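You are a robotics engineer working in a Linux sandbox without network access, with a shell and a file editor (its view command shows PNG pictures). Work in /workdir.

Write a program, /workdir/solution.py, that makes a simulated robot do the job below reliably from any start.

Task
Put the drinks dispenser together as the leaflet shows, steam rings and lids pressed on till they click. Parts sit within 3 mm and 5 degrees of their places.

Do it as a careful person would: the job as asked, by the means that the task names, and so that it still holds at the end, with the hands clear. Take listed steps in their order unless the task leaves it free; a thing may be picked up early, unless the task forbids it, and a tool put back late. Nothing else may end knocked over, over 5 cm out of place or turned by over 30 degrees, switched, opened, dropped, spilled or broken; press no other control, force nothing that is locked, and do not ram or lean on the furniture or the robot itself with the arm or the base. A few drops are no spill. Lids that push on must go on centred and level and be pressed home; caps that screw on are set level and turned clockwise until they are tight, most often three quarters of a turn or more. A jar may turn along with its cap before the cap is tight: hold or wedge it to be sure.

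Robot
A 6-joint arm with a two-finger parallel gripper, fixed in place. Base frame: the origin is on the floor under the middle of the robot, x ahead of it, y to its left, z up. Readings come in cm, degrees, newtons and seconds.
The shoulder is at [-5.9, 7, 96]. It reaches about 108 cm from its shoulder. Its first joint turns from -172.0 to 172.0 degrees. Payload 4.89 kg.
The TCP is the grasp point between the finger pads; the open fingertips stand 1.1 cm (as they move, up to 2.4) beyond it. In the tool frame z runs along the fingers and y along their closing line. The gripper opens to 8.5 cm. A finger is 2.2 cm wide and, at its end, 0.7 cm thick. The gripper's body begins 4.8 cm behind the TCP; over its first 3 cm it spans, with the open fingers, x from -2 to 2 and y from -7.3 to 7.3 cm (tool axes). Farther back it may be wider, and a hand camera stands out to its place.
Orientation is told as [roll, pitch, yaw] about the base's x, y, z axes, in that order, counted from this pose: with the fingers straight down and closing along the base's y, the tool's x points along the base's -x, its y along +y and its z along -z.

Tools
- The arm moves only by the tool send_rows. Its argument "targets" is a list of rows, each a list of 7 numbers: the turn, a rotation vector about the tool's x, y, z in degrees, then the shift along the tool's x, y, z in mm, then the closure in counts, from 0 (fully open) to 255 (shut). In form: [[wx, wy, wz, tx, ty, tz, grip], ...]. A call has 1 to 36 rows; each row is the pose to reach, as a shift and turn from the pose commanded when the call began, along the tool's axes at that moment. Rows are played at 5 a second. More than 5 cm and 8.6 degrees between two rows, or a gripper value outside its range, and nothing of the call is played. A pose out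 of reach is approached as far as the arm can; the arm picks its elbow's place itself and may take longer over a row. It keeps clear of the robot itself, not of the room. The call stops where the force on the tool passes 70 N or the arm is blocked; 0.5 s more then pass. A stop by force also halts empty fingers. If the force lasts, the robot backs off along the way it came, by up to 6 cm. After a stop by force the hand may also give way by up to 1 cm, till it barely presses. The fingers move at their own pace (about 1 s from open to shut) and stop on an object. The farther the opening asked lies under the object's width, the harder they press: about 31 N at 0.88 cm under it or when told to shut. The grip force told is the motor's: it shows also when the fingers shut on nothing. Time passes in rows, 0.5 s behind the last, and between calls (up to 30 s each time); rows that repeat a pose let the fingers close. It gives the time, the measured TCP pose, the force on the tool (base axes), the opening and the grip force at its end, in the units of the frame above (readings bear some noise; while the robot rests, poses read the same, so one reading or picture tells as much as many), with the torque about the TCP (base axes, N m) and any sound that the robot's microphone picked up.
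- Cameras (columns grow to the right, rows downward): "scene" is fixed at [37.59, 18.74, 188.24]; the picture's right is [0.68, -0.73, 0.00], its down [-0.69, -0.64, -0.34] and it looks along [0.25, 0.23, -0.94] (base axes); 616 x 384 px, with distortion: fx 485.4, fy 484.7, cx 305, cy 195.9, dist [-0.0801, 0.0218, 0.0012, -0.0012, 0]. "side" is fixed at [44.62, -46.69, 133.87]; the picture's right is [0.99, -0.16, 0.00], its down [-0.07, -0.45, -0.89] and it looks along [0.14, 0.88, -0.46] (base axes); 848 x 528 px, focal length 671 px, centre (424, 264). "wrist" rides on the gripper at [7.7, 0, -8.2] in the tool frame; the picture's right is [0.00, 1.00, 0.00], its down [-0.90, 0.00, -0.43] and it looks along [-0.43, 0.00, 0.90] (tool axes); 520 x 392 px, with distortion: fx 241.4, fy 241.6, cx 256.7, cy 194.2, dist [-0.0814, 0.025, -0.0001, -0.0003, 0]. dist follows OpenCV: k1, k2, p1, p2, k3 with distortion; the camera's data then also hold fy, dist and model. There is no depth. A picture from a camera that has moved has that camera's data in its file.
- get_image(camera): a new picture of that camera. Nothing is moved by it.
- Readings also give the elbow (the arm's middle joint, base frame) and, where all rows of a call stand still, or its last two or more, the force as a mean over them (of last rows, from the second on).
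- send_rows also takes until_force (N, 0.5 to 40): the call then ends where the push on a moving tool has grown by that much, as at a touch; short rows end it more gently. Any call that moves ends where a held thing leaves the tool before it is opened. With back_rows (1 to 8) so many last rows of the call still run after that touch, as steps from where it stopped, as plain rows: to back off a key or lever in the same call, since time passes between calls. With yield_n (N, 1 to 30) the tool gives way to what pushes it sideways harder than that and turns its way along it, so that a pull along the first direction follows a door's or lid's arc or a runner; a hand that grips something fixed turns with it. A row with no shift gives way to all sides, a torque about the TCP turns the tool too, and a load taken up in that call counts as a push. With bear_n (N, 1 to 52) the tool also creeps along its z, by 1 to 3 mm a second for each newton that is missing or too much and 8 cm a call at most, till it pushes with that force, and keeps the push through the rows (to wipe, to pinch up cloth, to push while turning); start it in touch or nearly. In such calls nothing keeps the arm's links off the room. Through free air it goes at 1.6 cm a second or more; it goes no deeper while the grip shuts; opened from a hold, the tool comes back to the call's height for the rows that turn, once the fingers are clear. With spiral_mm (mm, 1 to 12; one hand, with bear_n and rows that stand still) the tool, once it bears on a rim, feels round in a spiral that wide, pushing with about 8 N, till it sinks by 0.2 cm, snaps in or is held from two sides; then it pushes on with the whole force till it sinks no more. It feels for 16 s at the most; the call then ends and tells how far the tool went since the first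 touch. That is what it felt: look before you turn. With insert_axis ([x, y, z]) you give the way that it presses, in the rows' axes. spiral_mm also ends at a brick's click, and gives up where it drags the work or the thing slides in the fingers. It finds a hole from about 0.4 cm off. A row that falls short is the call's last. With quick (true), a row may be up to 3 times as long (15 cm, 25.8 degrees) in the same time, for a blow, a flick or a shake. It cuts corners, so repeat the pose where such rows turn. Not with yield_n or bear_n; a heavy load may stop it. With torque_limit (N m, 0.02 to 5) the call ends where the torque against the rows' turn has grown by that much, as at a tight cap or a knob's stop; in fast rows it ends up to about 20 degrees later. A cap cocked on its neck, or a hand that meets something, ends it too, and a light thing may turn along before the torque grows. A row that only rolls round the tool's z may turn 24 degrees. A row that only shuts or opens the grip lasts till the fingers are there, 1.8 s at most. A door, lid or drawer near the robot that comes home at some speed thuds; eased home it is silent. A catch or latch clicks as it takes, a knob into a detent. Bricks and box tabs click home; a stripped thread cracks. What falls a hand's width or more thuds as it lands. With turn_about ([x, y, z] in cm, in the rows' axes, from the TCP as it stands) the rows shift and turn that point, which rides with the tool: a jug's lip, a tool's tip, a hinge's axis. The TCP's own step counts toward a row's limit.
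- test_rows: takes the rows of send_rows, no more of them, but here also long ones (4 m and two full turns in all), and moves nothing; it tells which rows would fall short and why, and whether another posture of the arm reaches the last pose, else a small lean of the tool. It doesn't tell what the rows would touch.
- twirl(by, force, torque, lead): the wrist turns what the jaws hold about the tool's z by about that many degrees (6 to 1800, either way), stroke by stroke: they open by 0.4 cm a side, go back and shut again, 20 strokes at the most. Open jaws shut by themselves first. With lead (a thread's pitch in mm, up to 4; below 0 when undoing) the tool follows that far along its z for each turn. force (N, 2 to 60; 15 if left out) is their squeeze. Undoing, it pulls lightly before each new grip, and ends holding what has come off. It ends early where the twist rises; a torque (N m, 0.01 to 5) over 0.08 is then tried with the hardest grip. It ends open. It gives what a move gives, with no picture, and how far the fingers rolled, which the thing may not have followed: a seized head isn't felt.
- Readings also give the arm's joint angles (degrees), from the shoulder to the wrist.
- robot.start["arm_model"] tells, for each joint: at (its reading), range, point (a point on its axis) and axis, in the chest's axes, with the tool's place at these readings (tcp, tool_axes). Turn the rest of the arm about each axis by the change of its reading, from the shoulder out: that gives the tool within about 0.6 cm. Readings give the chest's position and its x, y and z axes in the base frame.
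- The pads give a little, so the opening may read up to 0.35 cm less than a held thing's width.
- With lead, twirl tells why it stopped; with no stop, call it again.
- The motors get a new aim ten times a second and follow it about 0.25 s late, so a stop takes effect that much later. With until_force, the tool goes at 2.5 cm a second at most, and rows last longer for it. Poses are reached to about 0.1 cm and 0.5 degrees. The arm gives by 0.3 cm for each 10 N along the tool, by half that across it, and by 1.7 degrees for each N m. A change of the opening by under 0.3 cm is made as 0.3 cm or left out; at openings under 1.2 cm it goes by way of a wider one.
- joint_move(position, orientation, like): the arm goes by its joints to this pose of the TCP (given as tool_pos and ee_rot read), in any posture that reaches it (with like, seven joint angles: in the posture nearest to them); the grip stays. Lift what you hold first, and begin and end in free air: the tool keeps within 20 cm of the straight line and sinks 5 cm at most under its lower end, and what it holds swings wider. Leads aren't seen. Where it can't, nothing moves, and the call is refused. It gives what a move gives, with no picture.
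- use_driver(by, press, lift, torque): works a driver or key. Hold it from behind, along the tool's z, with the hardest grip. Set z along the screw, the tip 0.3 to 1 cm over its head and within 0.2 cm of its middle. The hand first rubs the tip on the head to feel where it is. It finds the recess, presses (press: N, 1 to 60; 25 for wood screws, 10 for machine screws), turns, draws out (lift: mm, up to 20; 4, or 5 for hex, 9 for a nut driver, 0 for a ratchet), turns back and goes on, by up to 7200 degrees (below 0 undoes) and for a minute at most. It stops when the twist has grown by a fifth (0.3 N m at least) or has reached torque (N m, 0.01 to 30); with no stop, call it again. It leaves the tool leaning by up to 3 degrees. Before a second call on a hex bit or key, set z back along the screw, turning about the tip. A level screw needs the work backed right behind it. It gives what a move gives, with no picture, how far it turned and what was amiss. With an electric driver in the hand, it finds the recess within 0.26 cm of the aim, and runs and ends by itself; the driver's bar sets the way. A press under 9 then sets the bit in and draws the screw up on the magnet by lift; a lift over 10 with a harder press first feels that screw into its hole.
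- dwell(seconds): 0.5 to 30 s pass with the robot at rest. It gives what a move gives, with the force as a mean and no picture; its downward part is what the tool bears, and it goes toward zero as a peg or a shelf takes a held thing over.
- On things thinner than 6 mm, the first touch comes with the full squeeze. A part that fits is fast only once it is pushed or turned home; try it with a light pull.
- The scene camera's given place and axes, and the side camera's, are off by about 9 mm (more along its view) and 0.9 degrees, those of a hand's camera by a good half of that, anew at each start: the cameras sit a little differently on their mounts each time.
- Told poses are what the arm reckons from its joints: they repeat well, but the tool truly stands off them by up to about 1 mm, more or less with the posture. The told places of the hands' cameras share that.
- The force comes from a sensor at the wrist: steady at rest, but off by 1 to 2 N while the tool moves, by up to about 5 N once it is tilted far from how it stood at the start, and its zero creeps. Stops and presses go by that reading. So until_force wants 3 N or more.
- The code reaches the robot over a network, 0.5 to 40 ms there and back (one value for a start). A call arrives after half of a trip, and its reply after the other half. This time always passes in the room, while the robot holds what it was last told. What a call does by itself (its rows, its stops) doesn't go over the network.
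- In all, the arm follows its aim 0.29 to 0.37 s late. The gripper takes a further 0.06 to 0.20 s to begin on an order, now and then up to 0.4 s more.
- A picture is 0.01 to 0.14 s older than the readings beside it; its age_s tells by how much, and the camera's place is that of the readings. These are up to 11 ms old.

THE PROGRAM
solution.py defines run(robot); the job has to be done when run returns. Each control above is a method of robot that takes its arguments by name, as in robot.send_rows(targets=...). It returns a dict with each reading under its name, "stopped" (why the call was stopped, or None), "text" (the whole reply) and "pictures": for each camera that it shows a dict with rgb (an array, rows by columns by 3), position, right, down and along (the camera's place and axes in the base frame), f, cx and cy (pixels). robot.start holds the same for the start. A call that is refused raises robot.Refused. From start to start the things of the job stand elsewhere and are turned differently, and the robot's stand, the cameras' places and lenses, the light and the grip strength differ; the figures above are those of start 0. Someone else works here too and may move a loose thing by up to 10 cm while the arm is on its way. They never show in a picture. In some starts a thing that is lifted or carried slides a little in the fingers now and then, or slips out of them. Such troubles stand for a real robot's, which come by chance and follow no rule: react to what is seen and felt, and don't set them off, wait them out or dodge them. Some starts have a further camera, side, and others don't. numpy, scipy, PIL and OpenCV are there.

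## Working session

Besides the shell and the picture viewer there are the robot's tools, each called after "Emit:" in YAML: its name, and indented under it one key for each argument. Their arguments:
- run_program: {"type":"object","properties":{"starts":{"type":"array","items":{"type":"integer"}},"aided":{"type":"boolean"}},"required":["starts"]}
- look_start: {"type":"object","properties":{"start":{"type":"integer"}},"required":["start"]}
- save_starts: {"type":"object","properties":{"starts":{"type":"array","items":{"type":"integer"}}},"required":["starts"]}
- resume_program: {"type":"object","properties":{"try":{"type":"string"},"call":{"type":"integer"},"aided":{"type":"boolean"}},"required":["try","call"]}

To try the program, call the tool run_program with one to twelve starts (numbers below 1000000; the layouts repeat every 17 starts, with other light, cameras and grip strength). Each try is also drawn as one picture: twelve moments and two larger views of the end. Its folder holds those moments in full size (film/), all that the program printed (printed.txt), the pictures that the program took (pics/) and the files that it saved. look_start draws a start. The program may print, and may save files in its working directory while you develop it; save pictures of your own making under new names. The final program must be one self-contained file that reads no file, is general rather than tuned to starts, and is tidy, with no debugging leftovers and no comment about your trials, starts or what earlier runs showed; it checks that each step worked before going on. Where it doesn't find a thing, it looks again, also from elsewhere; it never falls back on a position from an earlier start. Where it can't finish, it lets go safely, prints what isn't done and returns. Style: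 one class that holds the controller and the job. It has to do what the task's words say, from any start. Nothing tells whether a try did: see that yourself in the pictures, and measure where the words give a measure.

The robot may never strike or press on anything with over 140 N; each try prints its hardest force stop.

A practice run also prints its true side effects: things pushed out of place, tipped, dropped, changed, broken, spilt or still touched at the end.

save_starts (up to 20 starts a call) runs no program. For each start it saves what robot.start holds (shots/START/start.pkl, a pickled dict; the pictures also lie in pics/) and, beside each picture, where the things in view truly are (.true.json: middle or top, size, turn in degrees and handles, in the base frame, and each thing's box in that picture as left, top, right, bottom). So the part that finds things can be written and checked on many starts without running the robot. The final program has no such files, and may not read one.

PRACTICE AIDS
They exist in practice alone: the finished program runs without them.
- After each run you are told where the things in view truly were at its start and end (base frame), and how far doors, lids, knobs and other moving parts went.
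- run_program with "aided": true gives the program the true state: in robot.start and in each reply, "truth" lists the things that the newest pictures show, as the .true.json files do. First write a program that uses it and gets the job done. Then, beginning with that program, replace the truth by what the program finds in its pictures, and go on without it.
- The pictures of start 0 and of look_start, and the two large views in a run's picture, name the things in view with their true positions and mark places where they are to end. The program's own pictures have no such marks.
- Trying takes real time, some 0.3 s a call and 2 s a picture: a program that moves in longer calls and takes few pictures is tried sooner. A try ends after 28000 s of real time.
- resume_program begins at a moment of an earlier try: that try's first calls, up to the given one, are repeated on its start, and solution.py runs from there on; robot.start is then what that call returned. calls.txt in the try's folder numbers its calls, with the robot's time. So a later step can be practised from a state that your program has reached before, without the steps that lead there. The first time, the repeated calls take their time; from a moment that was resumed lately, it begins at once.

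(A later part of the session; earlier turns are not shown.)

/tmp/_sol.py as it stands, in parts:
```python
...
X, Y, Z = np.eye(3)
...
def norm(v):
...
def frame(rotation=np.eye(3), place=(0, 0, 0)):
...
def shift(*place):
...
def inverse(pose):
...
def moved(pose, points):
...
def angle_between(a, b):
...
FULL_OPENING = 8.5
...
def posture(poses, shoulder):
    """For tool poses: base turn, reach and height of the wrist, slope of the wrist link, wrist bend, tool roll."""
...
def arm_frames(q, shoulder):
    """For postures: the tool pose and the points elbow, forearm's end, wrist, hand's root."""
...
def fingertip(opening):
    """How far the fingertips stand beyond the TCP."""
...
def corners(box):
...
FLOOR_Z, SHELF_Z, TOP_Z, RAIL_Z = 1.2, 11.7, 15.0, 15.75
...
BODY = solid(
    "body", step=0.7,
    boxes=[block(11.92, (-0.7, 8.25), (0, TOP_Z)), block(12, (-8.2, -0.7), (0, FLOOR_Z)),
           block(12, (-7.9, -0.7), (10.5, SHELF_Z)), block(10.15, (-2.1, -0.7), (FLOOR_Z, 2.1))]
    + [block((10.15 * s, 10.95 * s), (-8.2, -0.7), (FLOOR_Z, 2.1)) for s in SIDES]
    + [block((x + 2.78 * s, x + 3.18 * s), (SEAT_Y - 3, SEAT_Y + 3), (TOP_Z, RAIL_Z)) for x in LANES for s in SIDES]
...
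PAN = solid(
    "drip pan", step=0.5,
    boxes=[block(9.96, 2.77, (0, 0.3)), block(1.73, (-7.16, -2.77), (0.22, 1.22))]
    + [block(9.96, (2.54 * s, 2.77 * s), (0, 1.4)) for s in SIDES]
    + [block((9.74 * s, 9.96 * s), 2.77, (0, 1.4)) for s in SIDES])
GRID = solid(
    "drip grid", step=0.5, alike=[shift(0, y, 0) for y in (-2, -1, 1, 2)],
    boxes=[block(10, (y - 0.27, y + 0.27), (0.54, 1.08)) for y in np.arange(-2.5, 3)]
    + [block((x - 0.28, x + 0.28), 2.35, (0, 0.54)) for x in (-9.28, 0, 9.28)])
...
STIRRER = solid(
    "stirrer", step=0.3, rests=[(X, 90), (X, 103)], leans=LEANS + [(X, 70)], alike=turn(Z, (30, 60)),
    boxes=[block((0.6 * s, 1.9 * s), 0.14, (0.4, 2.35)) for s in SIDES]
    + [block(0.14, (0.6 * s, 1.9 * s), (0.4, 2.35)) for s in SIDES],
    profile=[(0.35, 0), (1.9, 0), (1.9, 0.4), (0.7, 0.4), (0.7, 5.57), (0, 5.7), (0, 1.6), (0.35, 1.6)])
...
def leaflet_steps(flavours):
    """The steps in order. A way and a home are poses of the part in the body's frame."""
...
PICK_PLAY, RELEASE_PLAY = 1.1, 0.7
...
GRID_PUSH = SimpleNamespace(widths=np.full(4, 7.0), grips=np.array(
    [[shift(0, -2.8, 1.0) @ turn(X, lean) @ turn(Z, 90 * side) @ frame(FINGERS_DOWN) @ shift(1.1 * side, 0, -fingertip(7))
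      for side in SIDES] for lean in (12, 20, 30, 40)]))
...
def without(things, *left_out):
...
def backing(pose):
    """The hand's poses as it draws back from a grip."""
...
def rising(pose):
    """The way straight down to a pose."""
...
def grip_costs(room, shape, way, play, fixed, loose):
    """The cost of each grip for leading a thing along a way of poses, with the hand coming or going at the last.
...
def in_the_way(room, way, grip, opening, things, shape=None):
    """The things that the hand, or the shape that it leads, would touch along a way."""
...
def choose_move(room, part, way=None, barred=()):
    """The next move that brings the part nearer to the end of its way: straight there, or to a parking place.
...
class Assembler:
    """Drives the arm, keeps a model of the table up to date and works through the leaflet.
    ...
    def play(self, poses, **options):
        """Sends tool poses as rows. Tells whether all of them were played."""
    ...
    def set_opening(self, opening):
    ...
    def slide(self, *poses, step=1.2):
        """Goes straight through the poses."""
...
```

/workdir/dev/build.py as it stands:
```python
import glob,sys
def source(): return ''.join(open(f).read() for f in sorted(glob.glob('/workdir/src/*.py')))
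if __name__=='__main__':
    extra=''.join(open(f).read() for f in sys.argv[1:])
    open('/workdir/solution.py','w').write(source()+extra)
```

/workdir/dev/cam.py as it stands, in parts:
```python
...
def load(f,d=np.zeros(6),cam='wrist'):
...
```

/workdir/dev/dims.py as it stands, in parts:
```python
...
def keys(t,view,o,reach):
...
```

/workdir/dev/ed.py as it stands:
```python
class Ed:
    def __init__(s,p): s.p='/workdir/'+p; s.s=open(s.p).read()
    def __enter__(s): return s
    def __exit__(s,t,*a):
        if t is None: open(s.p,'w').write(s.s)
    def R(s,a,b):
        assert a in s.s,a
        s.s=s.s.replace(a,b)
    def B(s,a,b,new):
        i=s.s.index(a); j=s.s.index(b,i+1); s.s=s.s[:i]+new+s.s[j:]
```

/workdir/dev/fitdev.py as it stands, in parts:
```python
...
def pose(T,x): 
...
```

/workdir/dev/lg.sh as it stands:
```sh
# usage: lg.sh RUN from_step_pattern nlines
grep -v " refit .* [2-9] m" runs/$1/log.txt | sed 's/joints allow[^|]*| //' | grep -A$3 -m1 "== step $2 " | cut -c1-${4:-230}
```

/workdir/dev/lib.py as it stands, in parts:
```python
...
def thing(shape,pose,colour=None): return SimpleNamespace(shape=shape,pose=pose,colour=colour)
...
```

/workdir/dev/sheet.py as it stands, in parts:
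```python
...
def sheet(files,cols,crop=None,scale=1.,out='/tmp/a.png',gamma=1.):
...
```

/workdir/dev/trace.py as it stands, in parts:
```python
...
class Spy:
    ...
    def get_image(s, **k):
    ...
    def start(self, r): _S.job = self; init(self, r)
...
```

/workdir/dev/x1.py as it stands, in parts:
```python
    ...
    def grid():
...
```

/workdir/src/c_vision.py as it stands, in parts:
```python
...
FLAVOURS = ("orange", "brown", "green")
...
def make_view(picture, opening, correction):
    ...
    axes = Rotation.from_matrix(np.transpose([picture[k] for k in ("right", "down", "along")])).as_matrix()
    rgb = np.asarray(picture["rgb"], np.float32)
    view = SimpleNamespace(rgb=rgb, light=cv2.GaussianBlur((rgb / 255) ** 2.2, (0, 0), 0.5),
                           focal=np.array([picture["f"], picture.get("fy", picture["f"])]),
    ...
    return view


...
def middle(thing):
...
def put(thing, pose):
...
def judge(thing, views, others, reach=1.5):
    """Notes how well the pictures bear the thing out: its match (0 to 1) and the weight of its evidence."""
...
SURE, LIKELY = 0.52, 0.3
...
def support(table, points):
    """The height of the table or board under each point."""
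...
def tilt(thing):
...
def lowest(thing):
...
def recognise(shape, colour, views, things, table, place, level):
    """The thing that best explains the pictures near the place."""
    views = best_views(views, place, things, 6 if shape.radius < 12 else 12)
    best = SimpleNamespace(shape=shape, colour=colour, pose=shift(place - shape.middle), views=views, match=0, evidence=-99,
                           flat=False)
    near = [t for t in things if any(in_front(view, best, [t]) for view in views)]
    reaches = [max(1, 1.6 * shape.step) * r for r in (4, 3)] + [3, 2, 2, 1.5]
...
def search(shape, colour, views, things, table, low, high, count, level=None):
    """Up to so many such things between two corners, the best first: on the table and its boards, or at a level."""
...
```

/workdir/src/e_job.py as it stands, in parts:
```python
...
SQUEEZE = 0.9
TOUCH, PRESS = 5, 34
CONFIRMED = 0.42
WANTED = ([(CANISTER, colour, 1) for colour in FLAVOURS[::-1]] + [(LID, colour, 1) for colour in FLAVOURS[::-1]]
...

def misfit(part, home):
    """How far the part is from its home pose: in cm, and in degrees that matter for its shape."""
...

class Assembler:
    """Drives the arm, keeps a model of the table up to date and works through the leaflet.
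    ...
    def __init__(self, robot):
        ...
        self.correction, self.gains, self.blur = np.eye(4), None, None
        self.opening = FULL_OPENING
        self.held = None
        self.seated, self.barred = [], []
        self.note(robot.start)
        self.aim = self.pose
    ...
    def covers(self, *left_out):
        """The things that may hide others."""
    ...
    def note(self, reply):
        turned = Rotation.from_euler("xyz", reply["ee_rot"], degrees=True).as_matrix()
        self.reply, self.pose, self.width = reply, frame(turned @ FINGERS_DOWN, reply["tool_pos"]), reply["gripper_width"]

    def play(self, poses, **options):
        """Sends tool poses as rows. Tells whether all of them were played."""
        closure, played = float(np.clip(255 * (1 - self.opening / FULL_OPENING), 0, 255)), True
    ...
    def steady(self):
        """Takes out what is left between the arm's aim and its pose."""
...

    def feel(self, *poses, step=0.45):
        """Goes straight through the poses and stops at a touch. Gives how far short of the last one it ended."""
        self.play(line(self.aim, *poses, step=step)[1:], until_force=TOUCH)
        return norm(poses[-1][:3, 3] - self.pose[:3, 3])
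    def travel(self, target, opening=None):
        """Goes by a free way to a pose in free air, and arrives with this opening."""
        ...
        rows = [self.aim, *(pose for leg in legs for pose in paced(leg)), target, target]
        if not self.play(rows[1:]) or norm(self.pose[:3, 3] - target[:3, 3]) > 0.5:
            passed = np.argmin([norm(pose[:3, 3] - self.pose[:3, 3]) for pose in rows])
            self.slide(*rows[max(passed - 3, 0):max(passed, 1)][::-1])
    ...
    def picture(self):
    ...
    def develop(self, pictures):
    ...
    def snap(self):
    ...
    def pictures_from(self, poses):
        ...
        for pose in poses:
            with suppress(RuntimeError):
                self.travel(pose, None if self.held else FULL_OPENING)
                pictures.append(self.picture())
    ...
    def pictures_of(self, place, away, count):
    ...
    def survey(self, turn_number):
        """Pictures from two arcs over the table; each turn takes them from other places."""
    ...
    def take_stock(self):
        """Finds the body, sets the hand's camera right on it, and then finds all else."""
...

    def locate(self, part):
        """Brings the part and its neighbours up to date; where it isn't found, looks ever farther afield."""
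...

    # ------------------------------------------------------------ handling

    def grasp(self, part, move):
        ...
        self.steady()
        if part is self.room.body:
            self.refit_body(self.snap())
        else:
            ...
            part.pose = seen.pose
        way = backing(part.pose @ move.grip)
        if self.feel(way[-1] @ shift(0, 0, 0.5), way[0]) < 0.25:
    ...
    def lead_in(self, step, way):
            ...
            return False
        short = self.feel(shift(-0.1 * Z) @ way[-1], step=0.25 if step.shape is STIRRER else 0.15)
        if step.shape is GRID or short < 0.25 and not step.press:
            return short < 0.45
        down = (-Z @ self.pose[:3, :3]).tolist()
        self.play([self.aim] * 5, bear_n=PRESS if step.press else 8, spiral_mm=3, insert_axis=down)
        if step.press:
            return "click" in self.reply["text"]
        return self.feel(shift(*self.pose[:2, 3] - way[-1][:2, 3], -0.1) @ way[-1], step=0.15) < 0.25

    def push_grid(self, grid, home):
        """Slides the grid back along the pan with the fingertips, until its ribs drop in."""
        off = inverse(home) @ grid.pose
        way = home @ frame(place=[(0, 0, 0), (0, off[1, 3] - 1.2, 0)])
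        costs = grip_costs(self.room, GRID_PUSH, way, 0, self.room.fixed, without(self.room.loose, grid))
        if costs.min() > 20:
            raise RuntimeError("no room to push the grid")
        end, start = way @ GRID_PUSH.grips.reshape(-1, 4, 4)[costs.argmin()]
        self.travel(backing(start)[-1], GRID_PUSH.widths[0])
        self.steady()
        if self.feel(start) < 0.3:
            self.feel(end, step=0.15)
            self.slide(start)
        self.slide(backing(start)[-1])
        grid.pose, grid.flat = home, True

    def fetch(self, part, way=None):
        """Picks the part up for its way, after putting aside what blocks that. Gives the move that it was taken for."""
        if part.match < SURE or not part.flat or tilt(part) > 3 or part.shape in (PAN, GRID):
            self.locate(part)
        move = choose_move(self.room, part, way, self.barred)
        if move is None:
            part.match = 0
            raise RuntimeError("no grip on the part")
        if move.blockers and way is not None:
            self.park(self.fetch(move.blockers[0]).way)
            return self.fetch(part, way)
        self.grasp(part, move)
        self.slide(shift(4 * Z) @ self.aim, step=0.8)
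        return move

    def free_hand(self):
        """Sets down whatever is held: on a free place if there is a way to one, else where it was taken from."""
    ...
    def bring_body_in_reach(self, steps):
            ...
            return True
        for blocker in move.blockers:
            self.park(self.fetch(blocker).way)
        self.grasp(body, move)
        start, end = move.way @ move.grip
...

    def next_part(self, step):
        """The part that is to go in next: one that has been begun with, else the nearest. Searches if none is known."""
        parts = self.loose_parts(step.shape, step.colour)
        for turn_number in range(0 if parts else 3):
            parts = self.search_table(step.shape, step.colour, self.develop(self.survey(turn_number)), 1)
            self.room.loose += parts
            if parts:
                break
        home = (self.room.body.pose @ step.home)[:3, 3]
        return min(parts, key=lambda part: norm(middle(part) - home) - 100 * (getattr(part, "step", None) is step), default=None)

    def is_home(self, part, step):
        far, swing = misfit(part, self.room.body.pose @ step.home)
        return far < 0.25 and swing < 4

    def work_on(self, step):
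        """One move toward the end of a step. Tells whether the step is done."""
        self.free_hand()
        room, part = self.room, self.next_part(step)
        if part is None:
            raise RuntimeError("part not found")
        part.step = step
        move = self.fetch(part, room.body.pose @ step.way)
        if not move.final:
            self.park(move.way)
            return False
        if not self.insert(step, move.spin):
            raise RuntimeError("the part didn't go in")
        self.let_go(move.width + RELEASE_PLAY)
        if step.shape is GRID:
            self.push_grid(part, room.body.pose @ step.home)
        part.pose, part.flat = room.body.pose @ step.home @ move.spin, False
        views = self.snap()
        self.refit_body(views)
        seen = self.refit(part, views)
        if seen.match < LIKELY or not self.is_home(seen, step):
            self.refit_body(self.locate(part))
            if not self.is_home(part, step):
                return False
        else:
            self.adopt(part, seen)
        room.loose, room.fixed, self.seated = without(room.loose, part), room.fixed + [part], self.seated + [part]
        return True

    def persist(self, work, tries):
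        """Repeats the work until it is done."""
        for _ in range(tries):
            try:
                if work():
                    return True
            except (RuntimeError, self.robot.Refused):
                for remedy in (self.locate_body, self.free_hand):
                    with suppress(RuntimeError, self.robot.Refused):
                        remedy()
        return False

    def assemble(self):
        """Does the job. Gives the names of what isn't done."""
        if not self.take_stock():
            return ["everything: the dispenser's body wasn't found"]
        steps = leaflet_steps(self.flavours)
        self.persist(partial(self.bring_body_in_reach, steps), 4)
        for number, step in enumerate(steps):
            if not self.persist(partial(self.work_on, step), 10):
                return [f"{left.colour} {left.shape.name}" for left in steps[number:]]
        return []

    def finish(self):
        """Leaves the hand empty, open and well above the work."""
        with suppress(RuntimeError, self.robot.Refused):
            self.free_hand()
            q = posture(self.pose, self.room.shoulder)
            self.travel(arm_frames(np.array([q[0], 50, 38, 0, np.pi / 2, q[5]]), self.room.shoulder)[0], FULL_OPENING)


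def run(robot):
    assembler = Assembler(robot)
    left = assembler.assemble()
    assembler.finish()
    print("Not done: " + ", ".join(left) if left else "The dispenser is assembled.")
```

```bash
cd /workdir; tail -22 runs/019_start16/log.txt | sed 's/joints allow[^|]*| //' | cut -c1-330; sed -n 244,256p runs/019_start14/calls.txt | tr '\n' ';'; grep -h -i -E "sound|click|thud" runs/019_*/log.txt | cut -c1-300 | head; cd dev; python - <<'E'
import cv2,glob
from sheet import sheet
f=[glob.glob(f'/workdir/runs/019_start{s}/dbg/{n:03}*')[0] for s,n in ((14,28),(16,49),(16,54))]
sheet([cv2.resize(cv2.imread(x),(693,522)) for x in f],3)
E
```

```text
 879.2 c433    > {'until_force': 5} stopped in row 7: touch [-0.8 -0.1  0.2]
 881.2 c433  feel short 0.51 [ 0.06  0.08 -0.5 ]
 881.2 c434    > {'bear_n': 34} mean force: [-1.62, -0.66, 10.38] | the tool went since the first touch: [0.08, 0.07, -0.6] | stopped in row 5: it sank and bears again, or is held from two sides [-1.1 -0.3  1.3]
 884.1 c434  lead_in False tool-way [ 0.01  0.09 -0.23]
 887.0 c437  body 1 [ 0.01  0.01 -0.    0.03] m0.70 e9.4
 887.0 c437  hold ring m0.50 w5.08 [ 0.13 -0.   -0.4 ] [ 0.    2.57 -0.  ] true[-0.15  0.07 -0.12] #55
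 887.0 c437  seat [ 0.15 -0.06  0.  ]
 890.4 c440    > {'until_force': 5} stopped in row 7: touch [0.  0.3 0.9]
 892.6 c440  feel short 0.35 [-0.05  0.03 -0.34]
 892.6 c441    > {'bear_n': 34} mean force: [-0.95, 0.48, 7.37] | the tool went since the first touch: [0.25, -0.12, 0.0] [-1.   3.4  6.7]
 910.1 c441  lead_in False tool-way [0.27 0.12 0.22]
 912.9 c443  feel short 0.35 [-0.03  0.09  0.34]
 914.0 c444  steady 0.35/0.28 -> 0.11/0.28
 914.0 c445  body 1 [-0.   -0.01  0.01  0.02] m0.67 e8.6
 914.0 c445  hold ring m0.49 w5.08 [-0.04 -0.   -0.01] [ 0.   -0.02  0.  ] true[-0.1   0.07 -0.09] #56
 914.0 c445  seat [ 0.15 -0.07  0.  ]
 917.2 c448    > {'until_force': 5} stopped in row 7: touch [-0.4  0.   0.9]
 919.3 c448  feel short 0.34 [-0.01 -0.   -0.34]
 919.3 c449    > {'bear_n': 34} mean force: [-0.46, 0.51, 7.48] | the tool went since the first touch: [-0.13, 0.28, -0.02] [-2.2 -1.6  6.9]
 936.6 c449  lead_in False tool-way [-0.29  0.12  0.2 ]
 939.4 c451  feel short 0.32 [ 0.01 -0.01  0.32]
 939.4 c451 !! the part didn't go in
244 519.3 s send_rows;245 519.3 s get_image;246 522.1 s send_rows;247 523.8 s send_rows;248 529.2 s send_rows;249 533.4 s send_rows;250 534.9 s send_rows;251 536.6 s send_rows;252 538.1 s send_rows;253 541.5 s send_rows;254 541.5 s get_image;255 544.4 s send_rows;256 544.4 s get_image; 524.0 c267    > {} heard: thud | stopped in row 8: the held thing left the tool [-0.5  1.1  0.5]
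```

View /tmp/a.png

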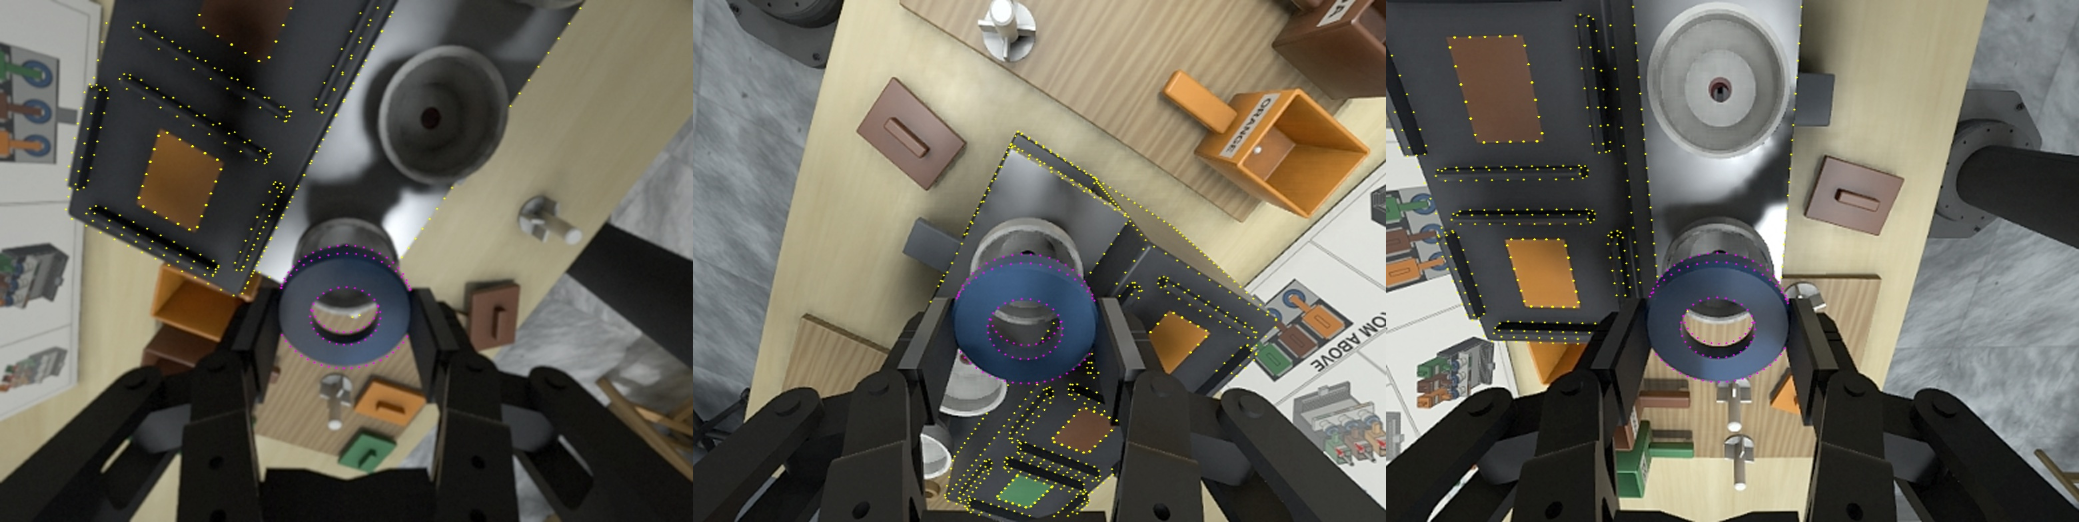

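```bash
cd /workdir; cat > dev/x0.py <<'E'

np.set_printoptions(precision=2, suppress=True, linewidth=200)
def boot(robot, opening):
    robot.start['arm_model'] = dict(point=[np.array([6, 0, 0.])])
    j = Assembler(robot); j.opening = opening; j.z0 = j.pose[:3, 3].copy(); return j
def extra(r): return ' | '.join(l for l in r['text'].split('\n') if l.split(':')[0] not in ('t', 'tool_pos', 'ee_rot', 'ft_force', 'moment', 'gripper_width', 'gripper_force', 'joint angles', 'elbow', 'chest position', 'chest axes', 'truth', "joints allow a turn about the tool's z of") and l.strip())[:200]
def truth(robot, name, near):
    t = robot.get_image(camera='wrist')['truth']; t = t.get('things', []) if isinstance(t, dict) else t
    return min(([*x['centre'], x['tilt']] for x in t if name in x['name']), key=lambda c: norm(np.array(c[:3]) - near), default=None)
def rep(j, tag): print(tag, f"t{j.reply['t']}", j.pose[:3, 3] - j.z0, j.reply['ft_force'], j.width, extra(j.reply))
E
cat dev/x0.py > dev/x1.py; cat >> dev/x1.py <<'E'
def run(robot):
    j = boot(robot, 4.3); down = (-Z @ j.pose[:3, :3]).tolist()
    for n in (10, 16, 22, 28, 34):
        j.play([j.aim] * 6, bear_n=n); rep(j, n); print('   ', truth(robot, 'ring', j.z0), truth(robot, 'funnel', j.z0))
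        if 'click' in j.reply['text']: break
    j.set_opening(6); j.slide(shift(3 * Z) @ j.aim); rep(j, 'up'); print('   ', truth(robot, 'ring', j.z0))
E
python dev/build.py dev/x1.py
```

```text
(no output)
```

Emit:
resume_program:
  try: "019_start14"
  call: 225
  aided: true

```text
start 14: the program ran to its end; ended at 459 s after 18 calls; force stops 0; side effects: none; picture: runs/020_start14/film.png
truly, at the start (base frame, cm): drinks dispenser body middle [57.6, 50.3, 81.9], turned -51.0 degrees; drip pan middle [81.9, 30.3, 75.7], turned -45.0 degrees; drip grid middle [73.7, 23.5, 75.5], turned -45.0 degrees; red nozzle middle [69.4, 38.7, 76.6], turned -120.0 degrees; mixing funnel middle [62.5, 25.0, 76.7], turned -45.0 degrees; orange canister middle [44.5, 65.1, 78.3], turned -45.0 degrees; powder stirrer middle [24.0, 80.0, 76.8], turned 141.0 degrees; red nozzle middle [89.8, 16.8, 75.6], turned -122.0 degrees; mixing funnel middle [68.9, 18.7, 76.7], turned -45.0 degrees; cocoa canister middle [38.2, 71.4, 78.3], turned -45.0 degrees; powder stirrer middle [28.2, 62.4, 77.8], turned -137.0 degrees; red nozzle middle [74.9, 11.1, 76.6], turned 48.0 degrees; mixing funnel middle [81.6, 8.6, 75.7], turned -107.0 degrees; tea canister middle [31.8, 77.8, 78.3], turned -45.0 degrees; powder stirrer middle [40.8, 36.8, 76.8], turned 64.0 degrees; steam ring middle [57.7, 20.2, 75.7], turned -45.0 degrees
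truly, at the end (base frame, cm): drinks dispenser body middle [57.6, 50.3, 81.9], turned -51.0 degrees; drip pan middle [51.9, 45.7, 75.9], turned -51.0 degrees; drip grid middle [53.6, 47.1, 76.5], turned -51.0 degrees; red nozzle middle [49.3, 53.6, 85.1], turned -95.0 degrees; mixing funnel middle [49.3, 53.7, 87.4], turned -19.0 degrees; orange canister middle [44.5, 65.1, 78.3], turned -45.0 degrees; powder stirrer middle [24.0, 80.0, 76.8], turned 141.0 degrees; red nozzle middle [59.1, 41.4, 85.1], turned -97.0 degrees; mixing funnel middle [54.2, 47.5, 87.4], turned -20.0 degrees; cocoa canister middle [38.2, 71.4, 78.3], turned -45.0 degrees; powder stirrer middle [28.2, 62.4, 77.8], turned -137.0 degrees; red nozzle middle [54.2, 47.5, 85.1], turned 81.0 degrees; mixing funnel middle [59.0, 41.4, 87.4], turned -58.0 degrees; tea canister middle [31.8, 77.8, 78.3], turned -45.0 degrees; powder stirrer middle [40.8, 36.8, 76.8], turned 64.0 degrees; steam ring middle [49.3, 53.7, 89.2], turned -11.0 degrees
10 t447.7 [ 0.02  0.01 -0.02] [-0.4, -0.3, 10.6] 5.12 mean force: [-0.64, -0.75, 9.26]
    [49.2, 53.6, 89.3, 0] [49.2, 53.5, 87.4, 0]
16 t449.6 [ 0.05  0.02 -0.03] [-1.4, 0.6, 16.3] 5.12 mean force: [-1.4, -0.61, 14.97]
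    [49.2, 53.6, 89.3, 0] [49.2, 53.5, 87.4, 0]
22 t451.4 [ 0.04  0.01 -0.16] [-3.2, -2.3, 20.6] 5.12 mean force: [-3.05, -2.29, 20.32] | heard: snap
    [49.2, 53.6, 89.2, 0] [49.2, 53.6, 87.4, 0]
28 t453.4 [ 0.06  0.02 -0.36] [-4.8, -3.6, 28.6] 5.12 mean force: [-4.3, -3.37, 25.98]
    [49.2, 53.6, 89.2, 0] [49.2, 53.6, 87.4, 0]
34 t455.2 [ 0.07  0.03 -0.38] [-5.4, -4.4, 32.2] 5.12 mean force: [-5.48, -4.33, 32.46]
    [49.2, 53.6, 89.2, 0] [49.2, 53.6, 87.4, 0]
up t458.6 [ 0.05 -0.03  0.99] [-0.3, -0.2, -1.2] 6.0 
    [49.3, 53.7, 89.2, 0]
```

```bash
cd /workdir; grep -v -E " refit .* [2-9] m| seat | body " runs/019_start16/log.txt | sed 's/joints allow[^|]*| //' | awk '/== step 8/{exit} {print}' | cut -c1-150 | sed -n '28,125p'; grep "== step" runs/019_start14/log.txt | tr '\n' ';'
```

```text
 198.5 c96  hold grid m0.67 w5.6 [0.09 0.03 0.01] [-0.3   0.3   0.53] true[-0.05  0.15  0.07] #7
 204.6 c98  lead_in True tool-way [ 0.    0.02 -0.01]
 231.3 c108  refit grid 1 m0.84 tilt0 [-0.02 -0.13 -0.01] true[-0.09  0.13 -0.15] #8
 231.3 c108  home? True [ 0.12 -0.15 -0.03  0.22  0.27  0.44]
 231.3 c108 == step 2 nozzle real420
 255.3 c121 !! part not found
 261.8 c125 == step 2 nozzle real470
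 261.8 c125 grasp nozzle red final=True cost1.1 w2.8 lean15 phi15 st75
 270.9 c128  steady 0.16/0.17 -> 0.12/0.17
 270.9 c129  refit nozzle 1 m0.68 flat [ 0.02 -0.02  0.  ] true[-0.06  0.13  0.  ] #13
 277.9 c132  width 2.69
 286.6 c136  hold nozzle m0.47 w2.69 [ 0.04  0.   -0.16] [-0.01 -0.98  0.01] true[-0.04 -0.05 -0.09] #14
 293.2 c139  lead_in True tool-way [ 0.02  0.01 -0.15]
 296.4 c142  refit nozzle 1 m0.63 tilt0 [ 0.01 -0.01  0.01] true[-0.06 -0.02 -0.03] #15
 296.4 c142  home? True [ 0.04  0.01  0.   -0.18  0.3  90.02]
 296.4 c142 == step 3 nozzle real536
 296.4 c142 grasp nozzle red final=True cost2.6 w2.8 lean30 phi30 st77
 305.0 c146  refit nozzle 1 m0.68 flat [0.03 0.   0.  ] true[-0.16  0.09  0.  ] #16
 312.0 c149  width 2.73
 320.1 c152  steady 0.13/0.30 -> 0.09/0.32
 320.1 c153  hold nozzle m0.48 w2.73 [-0.   -0.   -0.11] [-0.01 -1.51  0.02] true[-0.01  0.03 -0.17] #17
 326.8 c156  lead_in True tool-way [-0.05 -0.01 -0.15]
 330.2 c159  refit nozzle 1 m0.62 tilt0 [0.04 0.03 0.01] true[-0.07  0.03 -0.05] #18
 330.2 c159  home? True [-0.01  0.05 -0.01  0.02 -0.08 74.97]
 330.2 c159 == step 4 nozzle real602
 388.5 c197 !! part not found
 395.6 c201 == step 4 nozzle real711
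 454.5 c238  located nozzle m0.36 [81.43 39.05 75.19] tilt76 true[-0.13  0.05  0.01]
 454.5 c238 grasp nozzle red final=False cost19.3 w2.8 lean29 phi105 st79
 470.0 c242  refit nozzle 1 m0.40 flat [-0.05  0.03  0.  ] true[-0.08  0.02  0.01] #27
 477.0 c245  width 2.73
 491.7 c250  hold nozzle m0.20 w2.73 [0. 0. 0.] [0. 0. 0.] true[-0.07 -0.08 -0.1 ] #28
 496.2 c252  feel short 0.19 [ 0.   -0.01 -0.19]
 499.8 c254 == step 4 nozzle real897
 508.5 c259  located nozzle m0.66 [14.55 74.81 75.22] tilt79 true[-0.05 -0.11 -0.02]
 508.5 c259 grasp nozzle red final=True cost5.7 w2.8 lean19 phi60 st58
 516.1 c263  refit nozzle 1 m0.52 tilt77 [ 0.03 -0.05  0.01] true[-0.08 -0.06 -0.03] #29
 522.1 c265  width 2.69
 524.0 c267    > {} heard: thud | stopped in row 8: the held thing left the tool [-0.5  1.1  0.5]
 526.1 c267 !! the part slipped out
 535.1 c272 == step 4 nozzle real953
 555.3 c284  located nozzle m0.72 [23.47 66.09 75.6 ] tilt180 true[ 0.03 -0.09  0.  ]
 555.3 c284 grasp nozzle red final=False cost20.4 w1.7 lean45 phi135 st44
 566.9 c287  steady 0.08/0.19 -> 0.10/0.19
 566.9 c288  refit nozzle 1 m0.47 flat [0.   0.08 0.  ] true[ 0.02 -0.17  0.  ] #34
 573.2 c291  width 1.68
 582.2 c295  hold nozzle m0.52 w1.68 [ 0.11 -0.01 -0.26] [ 0.01  1.82 -0.02] true[ 0.06 -0.08 -0.07] #35
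 584.7 c297    > {'until_force': 5} stopped in row 7: touch [-1.8  3.7 -1.6]
 587.0 c297  feel short 0.24 [ 0.05  0.02 -0.23]
 590.4 c299 == step 4 nozzle real1033
 598.9 c304  located nozzle m0.55 [14.56 75.01 75.19] tilt76 true[-0.06 -0.11  0.01]
 598.9 c304 grasp nozzle red final=True cost5.2 w2.8 lean16 phi60 st66
 608.2 c308  refit nozzle 1 m0.50 flat [ 0.03 -0.05  0.  ] true[-0.09 -0.06  0.01] #36
 615.2 c311  width 2.69
 625.0 c315  hold nozzle m0.58 w2.69 [ 0.16 -0.01 -0.33] [ 0.   -5.95 -0.01] true[ 0.2  -0.04 -0.13] #37
 628.8 c318    > {'until_force': 5} stopped in row 6: touch [-2.5  2.  -1.8]
 630.5 c318  feel short 1.74 [ 0.02 -0.01 -1.74]
 630.5 c319    > {'bear_n': 8} mean force: [-3.36, 3.03, 1.23] | the tool went since the first touch: [-0.25, 0.03, -1.96] | stopped in row 5: it sank
 635.5 c320  lead_in True tool-way [-0.23 -0.21 -0.13]
 638.9 c323  refit nozzle 1 m0.72 tilt1 [ 0.06 -0.08  0.03] true[-0.08  0.08 -0.06] #38
 638.9 c323  home? True [  0.11  -0.01   0.02  -1.29   0.16 120.07]
 638.9 c323 == step 5 funnel real1103
 638.9 c323 grasp funnel white final=True cost0.3 w5.2 lean0 phi0 st60
 647.2 c327  refit funnel 1 m0.72 flat [ 0.02 -0.01 -0.  ] true[-0.13  0.05  0.  ] #39
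 654.2 c330  width 5.14
 661.8 c333  steady 0.24/0.53 -> 0.09/0.29
 661.8 c334  hold funnel m0.35 w5.14 [-0.06 -0.   -0.02] [-0.01 -0.09 -0.  ] true[-0.12  0.    0.03] #40
 666.5 c336  lead_in True tool-way [ 0.01  0.01 -0.05]
 669.7 c339  refit funnel 1 m0.67 tilt0 [ 0.03 -0.08 -0.01] true[-0.17  0.05 -0.04] #41
 669.7 c339  home? True [ 0.06 -0.   -0.01  0.02 -0.16 59.99]
 669.7 c339 == step 6 funnel real1147
 669.7 c339 grasp funnel white final=True cost0.4 w5.2 lean0 phi0 st64
 676.5 c343  refit funnel 1 m0.73 flat [ 0.03  0.   -0.  ] true[-0.11  0.02  0.  ] #42
 683.5 c346  width 5.11
 691.0 c350  hold funnel m0.39 w5.11 [ 0.04 -0.01  0.  ] [-0.01 -0.01 -0.  ] true[-0.08 -0.05 -0.05] #43
 697.0 c353  lead_in True tool-way [ 0.08  0.   -0.05]
 700.2 c356  refit funnel 1 m0.66 tilt0 [ 0.11  0.01 -0.01] true[-0.15 -0.01 -0.03] #44
 700.2 c356  home? True [ 0.05  0.08 -0.01 -0.04 -0.07 89.96]
 700.2 c356 == step 7 funnel real1196
 700.2 c356 grasp funnel white final=True cost0.4 w5.2 lean0 phi0 st70
 709.5 c360  refit funnel 1 m0.67 flat [-0.04  0.01  0.  ] true[-0.06  0.1   0.  ] #45
 716.5 c363  width 5.08
 724.2 c367  hold funnel m0.25 w5.08 [0. 0. 0.] [0. 0. 0.] true[-0.02  0.03  0.01] #46
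 727.4 c369  steady 0.05/0.35 -> 0.08/0.54
 730.1 c370  lead_in True tool-way [-0.01 -0.07 -0.02]
 733.3 c373  refit funnel 1 m0.57 tilt0 [ 0.   -0.08 -0.01] true[-0.03  0.03 -0.03] #47
 733.3 c373  home? True [ 0.08 -0.06  0.   -0.08 -0.22 75.02]
  55.0 c38 == step 0 drip pan real121; 124.5 c59 == step 1 drip grid real227; 162.2 c79 == step 1 drip grid real294; 224.0 c106 == step 2 nozzle real400; 256.1 c123 == step 3 nozzle real465; 289.8 c140 == step 4 nozzle real526; 329.8 c162 == step 5 funnel real601; 358.6 c178 == step 6 funnel real664; 387.6 c194 == step 7 funnel real718; 418.6 c211 == step 8 steam ring real783; 534.9 c250 == step 8 steam ring real1150; 550.7 c258 == step 8 steam ring real1179; 566.6 c266 == step 8 steam ring real1208; 582.5 c274 == step 8 steam ring real1241;
```

```bash
cd /workdir/dev; grep -E "seat|home\?" ../runs/019_start14/log.txt | sed -n 1,5p; grep -E "seat|home\?" ../runs/019_start16/log.txt | sed -n 1,5p; python - <<'E'
from ed import Ed
with Ed('src/c_vision.py') as e:
    e.R('''    rgb = np.asarray(picture["rgb"], np.float32)
    view = SimpleNamespace(rgb=rgb, light=''','''    rgb = np.asarray(picture["rgb"], np.float32)
    view = SimpleNamespace(light=''')
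    e.R('''    best = SimpleNamespace(shape=shape, colour=colour, pose=shift(place - shape.middle), views=views, match=0, evidence=-99,
                           flat=False)
''','''    best = SimpleNamespace(shape=shape, colour=colour, pose=shift(place - shape.middle), match=0, evidence=-99, flat=False,
                           step=None)
''')
with Ed('src/e_job.py') as e:
    e.R("TOUCH, PRESS = 5, 34\n","TOUCH, PRESSES = 5, (28, 38)\nPRESS_OPENING, CAP_HEIGHT = 3.8, 1.37\nPERCHES = (SHELF_Z, TOP_Z + 0.3, FLOOR_Z + 1.5, TOP_Z + 3, TOP_Z + 7)\n")
    e.R("self.seated, self.barred = [], []\n","self.seated, self.barred, self.clicks = [], [], 0\n")
    e.R('''reply["tool_pos"]), reply["gripper_width"]
''','''reply["tool_pos"]), reply["gripper_width"]
        self.clicks += any(row.startswith("heard") and ("snap" in row or "click" in row) for row in reply["text"].split("\\n"))
''')
    e.R('''    def feel(self, *poses, step=0.45):''','''    def feel(self, *poses, step=0.45, force=TOUCH):''')
    e.R("until_force=TOUCH)","until_force=force)")
    e.R('''        if not self.play(rows[1:]) or norm(self.pose[:3, 3] - target[:3, 3]) > 0.5:
''','''        played = self.play(rows[1:])
        if played and norm(self.pose[:3, 3] - target[:3, 3]) > 0.5:
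            self.steady()
        if not played or norm(self.pose[:3, 3] - target[:3, 3]) > 0.5:
''')
    e.B('''    def locate(self, part):''','''    # ------------------------------------------------------------ handling''','''    def hunt(self, shape, colour, views, things, low, high):
        """Such parts as may lie between two corners on the table, or else may have fallen onto the body."""
        table, around = self.room.table, moved(self.room.body.pose, corners(BODY.bounds))[:, :2]
        found = search(shape, colour, views, things, table, low, high, 1)
        for height in PERCHES:
            if all(thing.match < SURE for thing in found):
                found += search(shape, colour, views, things, table, around.min(0), around.max(0), 1, table.level + height)
        return found

    def follow_neighbours(self, part, views):
        """Brings the loose things round the part up to date; one that has left its place is sought nearby."""
        for other in without(self.room.loose, part):
            place = middle(other)
            if norm(place - middle(part)) > part.shape.radius + other.shape.radius + 10:
                continue
            seen = judge(put(other, other.pose), views, self.covers(other), 3)
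            if len(views) > 1 or seen.evidence < 0:
                seen = self.refit(other, views)
                if seen.evidence < -0.5:
                    other.match = 0
                    seen = max([seen] + search(other.shape, other.colour, views, self.covers(other), self.room.table,
                                               place[:2] - 13, place[:2] + 13, 1), key=lambda t: t.match)
                if seen.match > SURE:
                    self.adopt(other, seen)

    def locate(self, part):
        """Brings the part and its neighbours up to date; where it isn't found, looks farther afield."""
        room, place = self.room, middle(part)
        views = self.develop(self.pictures_of(place, 17 + 0.8 * part.shape.radius, 2))
        self.follow_neighbours(part, views)
        seen, others = self.refit(part, views) if views else judge(part, [], []), self.covers(part)
        level = support(room.table, place[None])[0] if lowest(part) < room.table.level + 1.8 else lowest(part)
        if seen.match < SURE + 0.08 or part.shape is GRID:
            seen = max(seen, recognise(part.shape, part.colour, views, others, room.table, place, level), key=lambda t: t.evidence)
        if seen.match < CONFIRMED:
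            views += self.develop(self.pictures_of(place, 30, 4))
            if not views:
                raise RuntimeError("no sight of the part")
            seen = max([seen, self.refit(part, views)] + self.hunt(part.shape, part.colour, views, others, place[:2] - 20,
                                                                   place[:2] + 20), key=lambda t: t.match)
        if seen.match < LIKELY:
            room.loose = without(room.loose, part)
            raise RuntimeError("part not found")
        self.adopt(part, seen)
        return views

    def confirm(self, part):
        """Takes a close look at the part, unless it is small and surely stands upright."""
        if part.match < SURE or not part.flat or tilt(part) > 3 or part.shape in (PAN, GRID):
            self.locate(part)

''')
    e.B('''        if part is self.room.body:
            self.refit_body(self.snap())''','''        way = backing(part.pose @ move.grip)''','''        views = self.snap()
        if part is self.room.body:
            self.refit_body(views)
        else:
            seen, least, part.match = self.refit(part, views), min(0.7 * part.match, CONFIRMED - 0.05), 0
            if seen.match < least or norm(middle(seen) - middle(part)) > 0.6:
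                raise RuntimeError("the part isn't where it was")
            self.follow_neighbours(part, views)
            if len(in_the_way(self.room, rising(part.pose), move.grip, self.width - 0.3,
                              without(self.room.loose, part))) > len(move.blockers):
                raise RuntimeError("something has come in the way")
            part.pose = seen.pose
''')
    e.B('''        short = self.feel(shift(-0.1 * Z) @ way[-1], step=0.25''','''    def free_hand(self):''','''        short = self.feel(shift(-0.1 * Z) @ way[-1], step=0.25 if step.shape is STIRRER else 0.15)
        slack = 0.45 if step.press or step.shape is GRID else 0.25
        if short < slack or step.shape is GRID:
            return short < slack
        self.play([self.aim] * 5, bear_n=8, spiral_mm=3, insert_axis=(-Z @ self.pose[:3, :3]).tolist())
        self.play([self.aim] * 3, bear_n=1)
        return self.feel(shift(*self.pose[:2, 3] - way[-1][:2, 3], -0.1) @ way[-1], step=0.15) < slack

    def press_on(self, part):
        """Presses on the part's top with both fingertips, harder if need be, until it clicks."""
        axes = self.aim[:3, :3]
        edge = np.array([-1.1 * np.clip(axes[2, 0] / 0.05, -1, 1), 0, fingertip(PRESS_OPENING)])
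        touch = frame(axes, moved(part.pose, CAP_HEIGHT * Z[None])[0] - axes @ edge)
        above = shift(0.6 * Z) @ touch
        self.travel(backing(above)[-2], PRESS_OPENING)
        self.steady()
        for force in PRESSES:
            if self.clicks == part.clicks and self.feel(above) < 0.3:
                self.feel(shift(-2.2 * Z) @ touch, step=0.15, force=force)
                self.slide(above, step=0.6)
        self.slide(backing(above)[-1])
        return self.clicks > part.clicks

    def push_grid(self, grid, step):
        """Slides the grid back along the pan with the fingertips, steering it so that its ribs drop in."""
        body = self.room.body
        way = np.array([body.pose @ step.home, shift(-1.2 * body.pose[:3, 1]) @ body.pose @ step.way[-1] @ shift(0, 0, -0.5)])
        costs = grip_costs(self.room, GRID_PUSH, way, 0, self.room.fixed, without(self.room.loose, grid))
        if costs.min() > 20:
            raise RuntimeError("no room to push the grid")
        tool = GRID_PUSH.grips.reshape(-1, 4, 4)[costs.argmin()]
        self.travel(backing(way[1] @ tool)[-2], GRID_PUSH.widths[0])
        self.steady()
        views = self.snap()
        self.refit_body(views)
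        home = body.pose @ self.seat_offset(step, views) @ step.home
        seen = self.refit(grid, views)
        x, y, _ = (inverse(home) @ (seen if seen.match > CONFIRMED else grid).pose)[:3, 3]
        start, *pushes = home @ frame(place=[(x, y - 1, 0), (x, y, 0), (0, 0.4 * y, 0), (0, 0.05, 0)]) @ tool
        grid.match = 0
        if self.feel(start) < 0.3:
            self.feel(*pushes, step=0.15)
            self.slide(start)
            grid.pose = frame(grid.pose[:3, :3], home[:3, 3])
        self.slide(backing(start)[-1])

    def fetch(self, part, way=None):
        """Picks the part up for its way, after putting aside what blocks that. Gives the move that it was taken for."""
        for _ in range(5):
            move = choose_move(self.room, part, way, self.barred)
            if move is None:
                break
            if way is None or not move.blockers:
                self.grasp(part, move)
                self.slide(shift(4 * Z) @ self.aim, step=0.8)
                return move
            self.put_aside(move.blockers[0])
        part.match = 0
        raise RuntimeError("no grip on the part")

    def put_aside(self, part):
        self.confirm(part)
        self.park(self.fetch(part).way)

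''')
    e.R('''        for blocker in move.blockers:
            self.park(self.fetch(blocker).way)
''','''        for blocker in move.blockers:
            self.put_aside(blocker)
''')
    e.B('''    def next_part(self, step):''','''    def persist(self''','''    def next_part(self, step):
        """The part that is to go in next: one that has been begun with, else the nearest. Searches if none is known."""
        room, found = self.room, []
        if not self.loose_parts(step.shape, step.colour):
            for turn_number in range(3):
                if all(part.match < CONFIRMED for part in found):
                    found += self.hunt(step.shape, step.colour, self.develop(self.survey(turn_number)), self.covers(),
                                       room.table.low, room.table.high)
            if not found:
                raise LookupError("the part is nowhere to be seen")
            room.loose.append(max(found, key=lambda part: part.match))
            room.loose[-1].match = 0
        home = (room.body.pose @ step.home)[:3, 3]
        return min(self.loose_parts(step.shape, step.colour), key=lambda part: norm(middle(part) - home) - 100 * (part.step is step))

    def is_home(self, part, step):
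        """Whether the part sits in its place, or, if it is to be pressed on, lies ready for that."""
        off = inverse(self.room.body.pose @ step.home) @ part.pose
        swing = angle_between(off[:3, 2], Z)
        if not part.shape.round:
            swing = max(swing, angle_between(off[:3, 0], part.shape.spins[:, :3, 0]).min())
        apart = moved(off, part.shape.middle[None])[0] - part.shape.middle
        apart[2] -= np.clip(apart[2], 0, 0.25 * step.press)
        return norm(apart) < 0.28 and swing < 4

    def lies_on_pan(self, grid, step):
        off = inverse(self.room.body.pose @ step.home) @ grid.pose
        return grid.shape is GRID and abs(off[0, 0]) > 0.98 and (abs(off[:3, 3] - (0, -2, 0.3)) < (1, 2.5, 0.8)).all()

    def check_seat(self, part, step):
        """Looks where the part has come to lie, and looks closer if that isn't plainly its place."""
        views = self.snap()
        self.refit_body(views)
        seen = self.refit(part, views)
        if seen.match > LIKELY and self.is_home(seen, step):
            self.adopt(part, seen)
        else:
            self.refit_body(self.locate(part))

    def work_on(self, step):
        """One move toward the end of a step. Tells whether the step is done."""
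        self.free_hand()
        room, part = self.room, self.next_part(step)
        self.confirm(part)
        if part.step is not step:
            part.step, part.clicks = step, self.clicks
        if not self.is_home(part, step):
            if not self.lies_on_pan(part, step):
                move = self.fetch(part, room.body.pose @ step.way)
                if not move.final:
                    self.park(move.way)
                    return False
                if not self.insert(step, move.spin):
                    raise RuntimeError("the part didn't go in")
                self.let_go(move.width + RELEASE_PLAY)
                part.flat = False
                if step.shape is not GRID:
                    part.pose = room.body.pose @ step.home @ move.spin
            if step.shape is GRID:
                self.push_grid(part, step)
            self.check_seat(part, step)
            if not self.is_home(part, step):
                return False
        part.clicked = step.press and self.press_on(part)
        if step.press and not part.clicked:
            self.check_seat(part, step)
            if not self.is_home(part, step):
                return False
        room.loose, room.fixed, self.seated = without(room.loose, part), room.fixed + [part], self.seated + [part]
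        return True

    def look_over(self):
        """Looks at the whole dispenser. Parts that have left their places count as loose again."""
        room = self.room
        views = self.develop(self.pictures_of(middle(room.body) + 6 * Z, 30, 4))
        if views and self.refit_body(views).match > CONFIRMED:
            for part in self.seated:
                part.flat, seen = False, self.refit(part, views)
                if seen.evidence < -1.5 or seen.match > SURE and norm(middle(seen) - middle(part)) > 0.5:
                    part.match = 0
                    room.loose, room.fixed, self.seated = room.loose + [part], without(room.fixed, part), without(self.seated, part)

''')
    e.B('''    def persist(self''','''def run(robot):''','''    def persist(self, work, tries):
        """Repeats the work until it is done."""
        for _ in range(tries):
            try:
                if work():
                    return True
            except (RuntimeError, self.robot.Refused):
                for remedy in (self.locate_body, self.free_hand):
                    with suppress(RuntimeError, self.robot.Refused):
                        remedy()
            except LookupError:
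                break
        return False

    def open_steps(self, steps):
        return [step for step in steps if not any(part.step is step for part in self.seated)]

    def assemble(self):
        """Does the job. Gives the names of what isn't done."""
        if not self.take_stock():
            return ["everything, as the dispenser's body wasn't found"]
        steps = leaflet_steps(self.flavours)
        self.persist(partial(self.bring_body_in_reach, steps), 5)
        for _ in range(2):
            if not all(self.persist(partial(self.work_on, step), 14) for step in self.open_steps(steps)):
                break
            self.look_over()
            if not self.open_steps(steps):
                break
        return ([f"{step.colour} {step.shape.name}" for step in self.open_steps(steps)]
                + [f"the click of a {part.shape.name}" for part in self.seated if part.step.press and not part.clicked])

    def finish(self):
        """Leaves the hand empty, open and well above the work."""
        with suppress(RuntimeError, self.robot.Refused):
            self.free_hand()
        with suppress(RuntimeError, self.robot.Refused):
            if self.held:
                self.feel(shift((self.room.table.level - self.aim[2, 3]) * Z) @ self.aim)
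                self.let_go(self.width + PICK_PLAY)
            q = posture(self.pose, self.room.shoulder)
            self.travel(arm_frames(np.array([q[0], 50, 38, 0, np.pi / 2, q[5]]), self.room.shoulder)[0], FULL_OPENING)


''')
    e.B("def misfit(part, home):","class Assembler:","")
    e.R("        self.pictures_from = None","") if 0 else None
    e.R("            with suppress(RuntimeError):\n                self.travel(pose","            with suppress(RuntimeError, self.robot.Refused):\n                self.travel(pose")
    e.R("self.opening = FULL_OPENING\n        self.held = None\n","self.opening, self.held, self.flavours = FULL_OPENING, None, FLAVOURS\n")
E
grep -n "\.views\|\.rgb" *.py | cut -d: -f1 | sort | uniq -c | tr '\n' ' '; python - <<'E'
import pickle; d=pickle.load(open('/workdir/shots/14/start.pkl','rb')); print(d.keys()); print(d.get('text','')[:300])
E
```

```text
 111.7 c52  seat [0. 0. 0.]
 124.5 c59  home? True [-0.09 -0.17 -0.03  0.04  0.14  0.55]
 190.2 c94  seat [-0.09 -0.27  0.15]
 224.0 c106  home? True [ -0.    -0.19  -0.04   0.58   0.69 179.22]
 246.5 c117  seat [0. 0. 0.]
 111.5 c53  seat [0. 0. 0.]
 124.9 c60  home? True [-0.03 -0.17 -0.   -0.18 -0.01  0.45]
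 198.5 c96  seat [ 0.01 -0.23 -0.13]
 231.3 c108  home? True [ 0.12 -0.15 -0.03  0.22  0.27  0.44]
 286.6 c136  seat [0. 0. 0.]
      1 ba.py       1 cam.py       1 f2.py       2 fitdev.py       3 lib.py       1 rect.py       2 t4.py       1 t5.py       2 t6.py       1 t7.py       2 t8.py       1 trace.py       1 v3.py       1 vf.py       1 vk.py dict_keys(['stopped', 'text', 't', 'tool_pos', 'ee_rot', 'ft_force', 'moment', 'gripper_width', 'gripper_force', 'joint angles', 'elbow', 'chest position', 'chest axes', 'pictures', 'arm_model'])
t: 0.0
tool_pos: [27.82, 46.17, 113.26]
ee_rot: [-0.2, -0.1, 0.3]
ft_force: [0.0, 0.0, 0.0]
moment: [0.0, 0.0, 0.0]
gripper_width: 8.52
gripper_force: 0.1
joint angles: [49.6, 0.2, 0.0, 91.4, 91.5, 90.2, 49.3]
elbow: [5.61, 0.6, 138.5]
chest position: [-0.01, -0.0, 96.03]
chest axes: [[1.0, 0.0, 0.0
```

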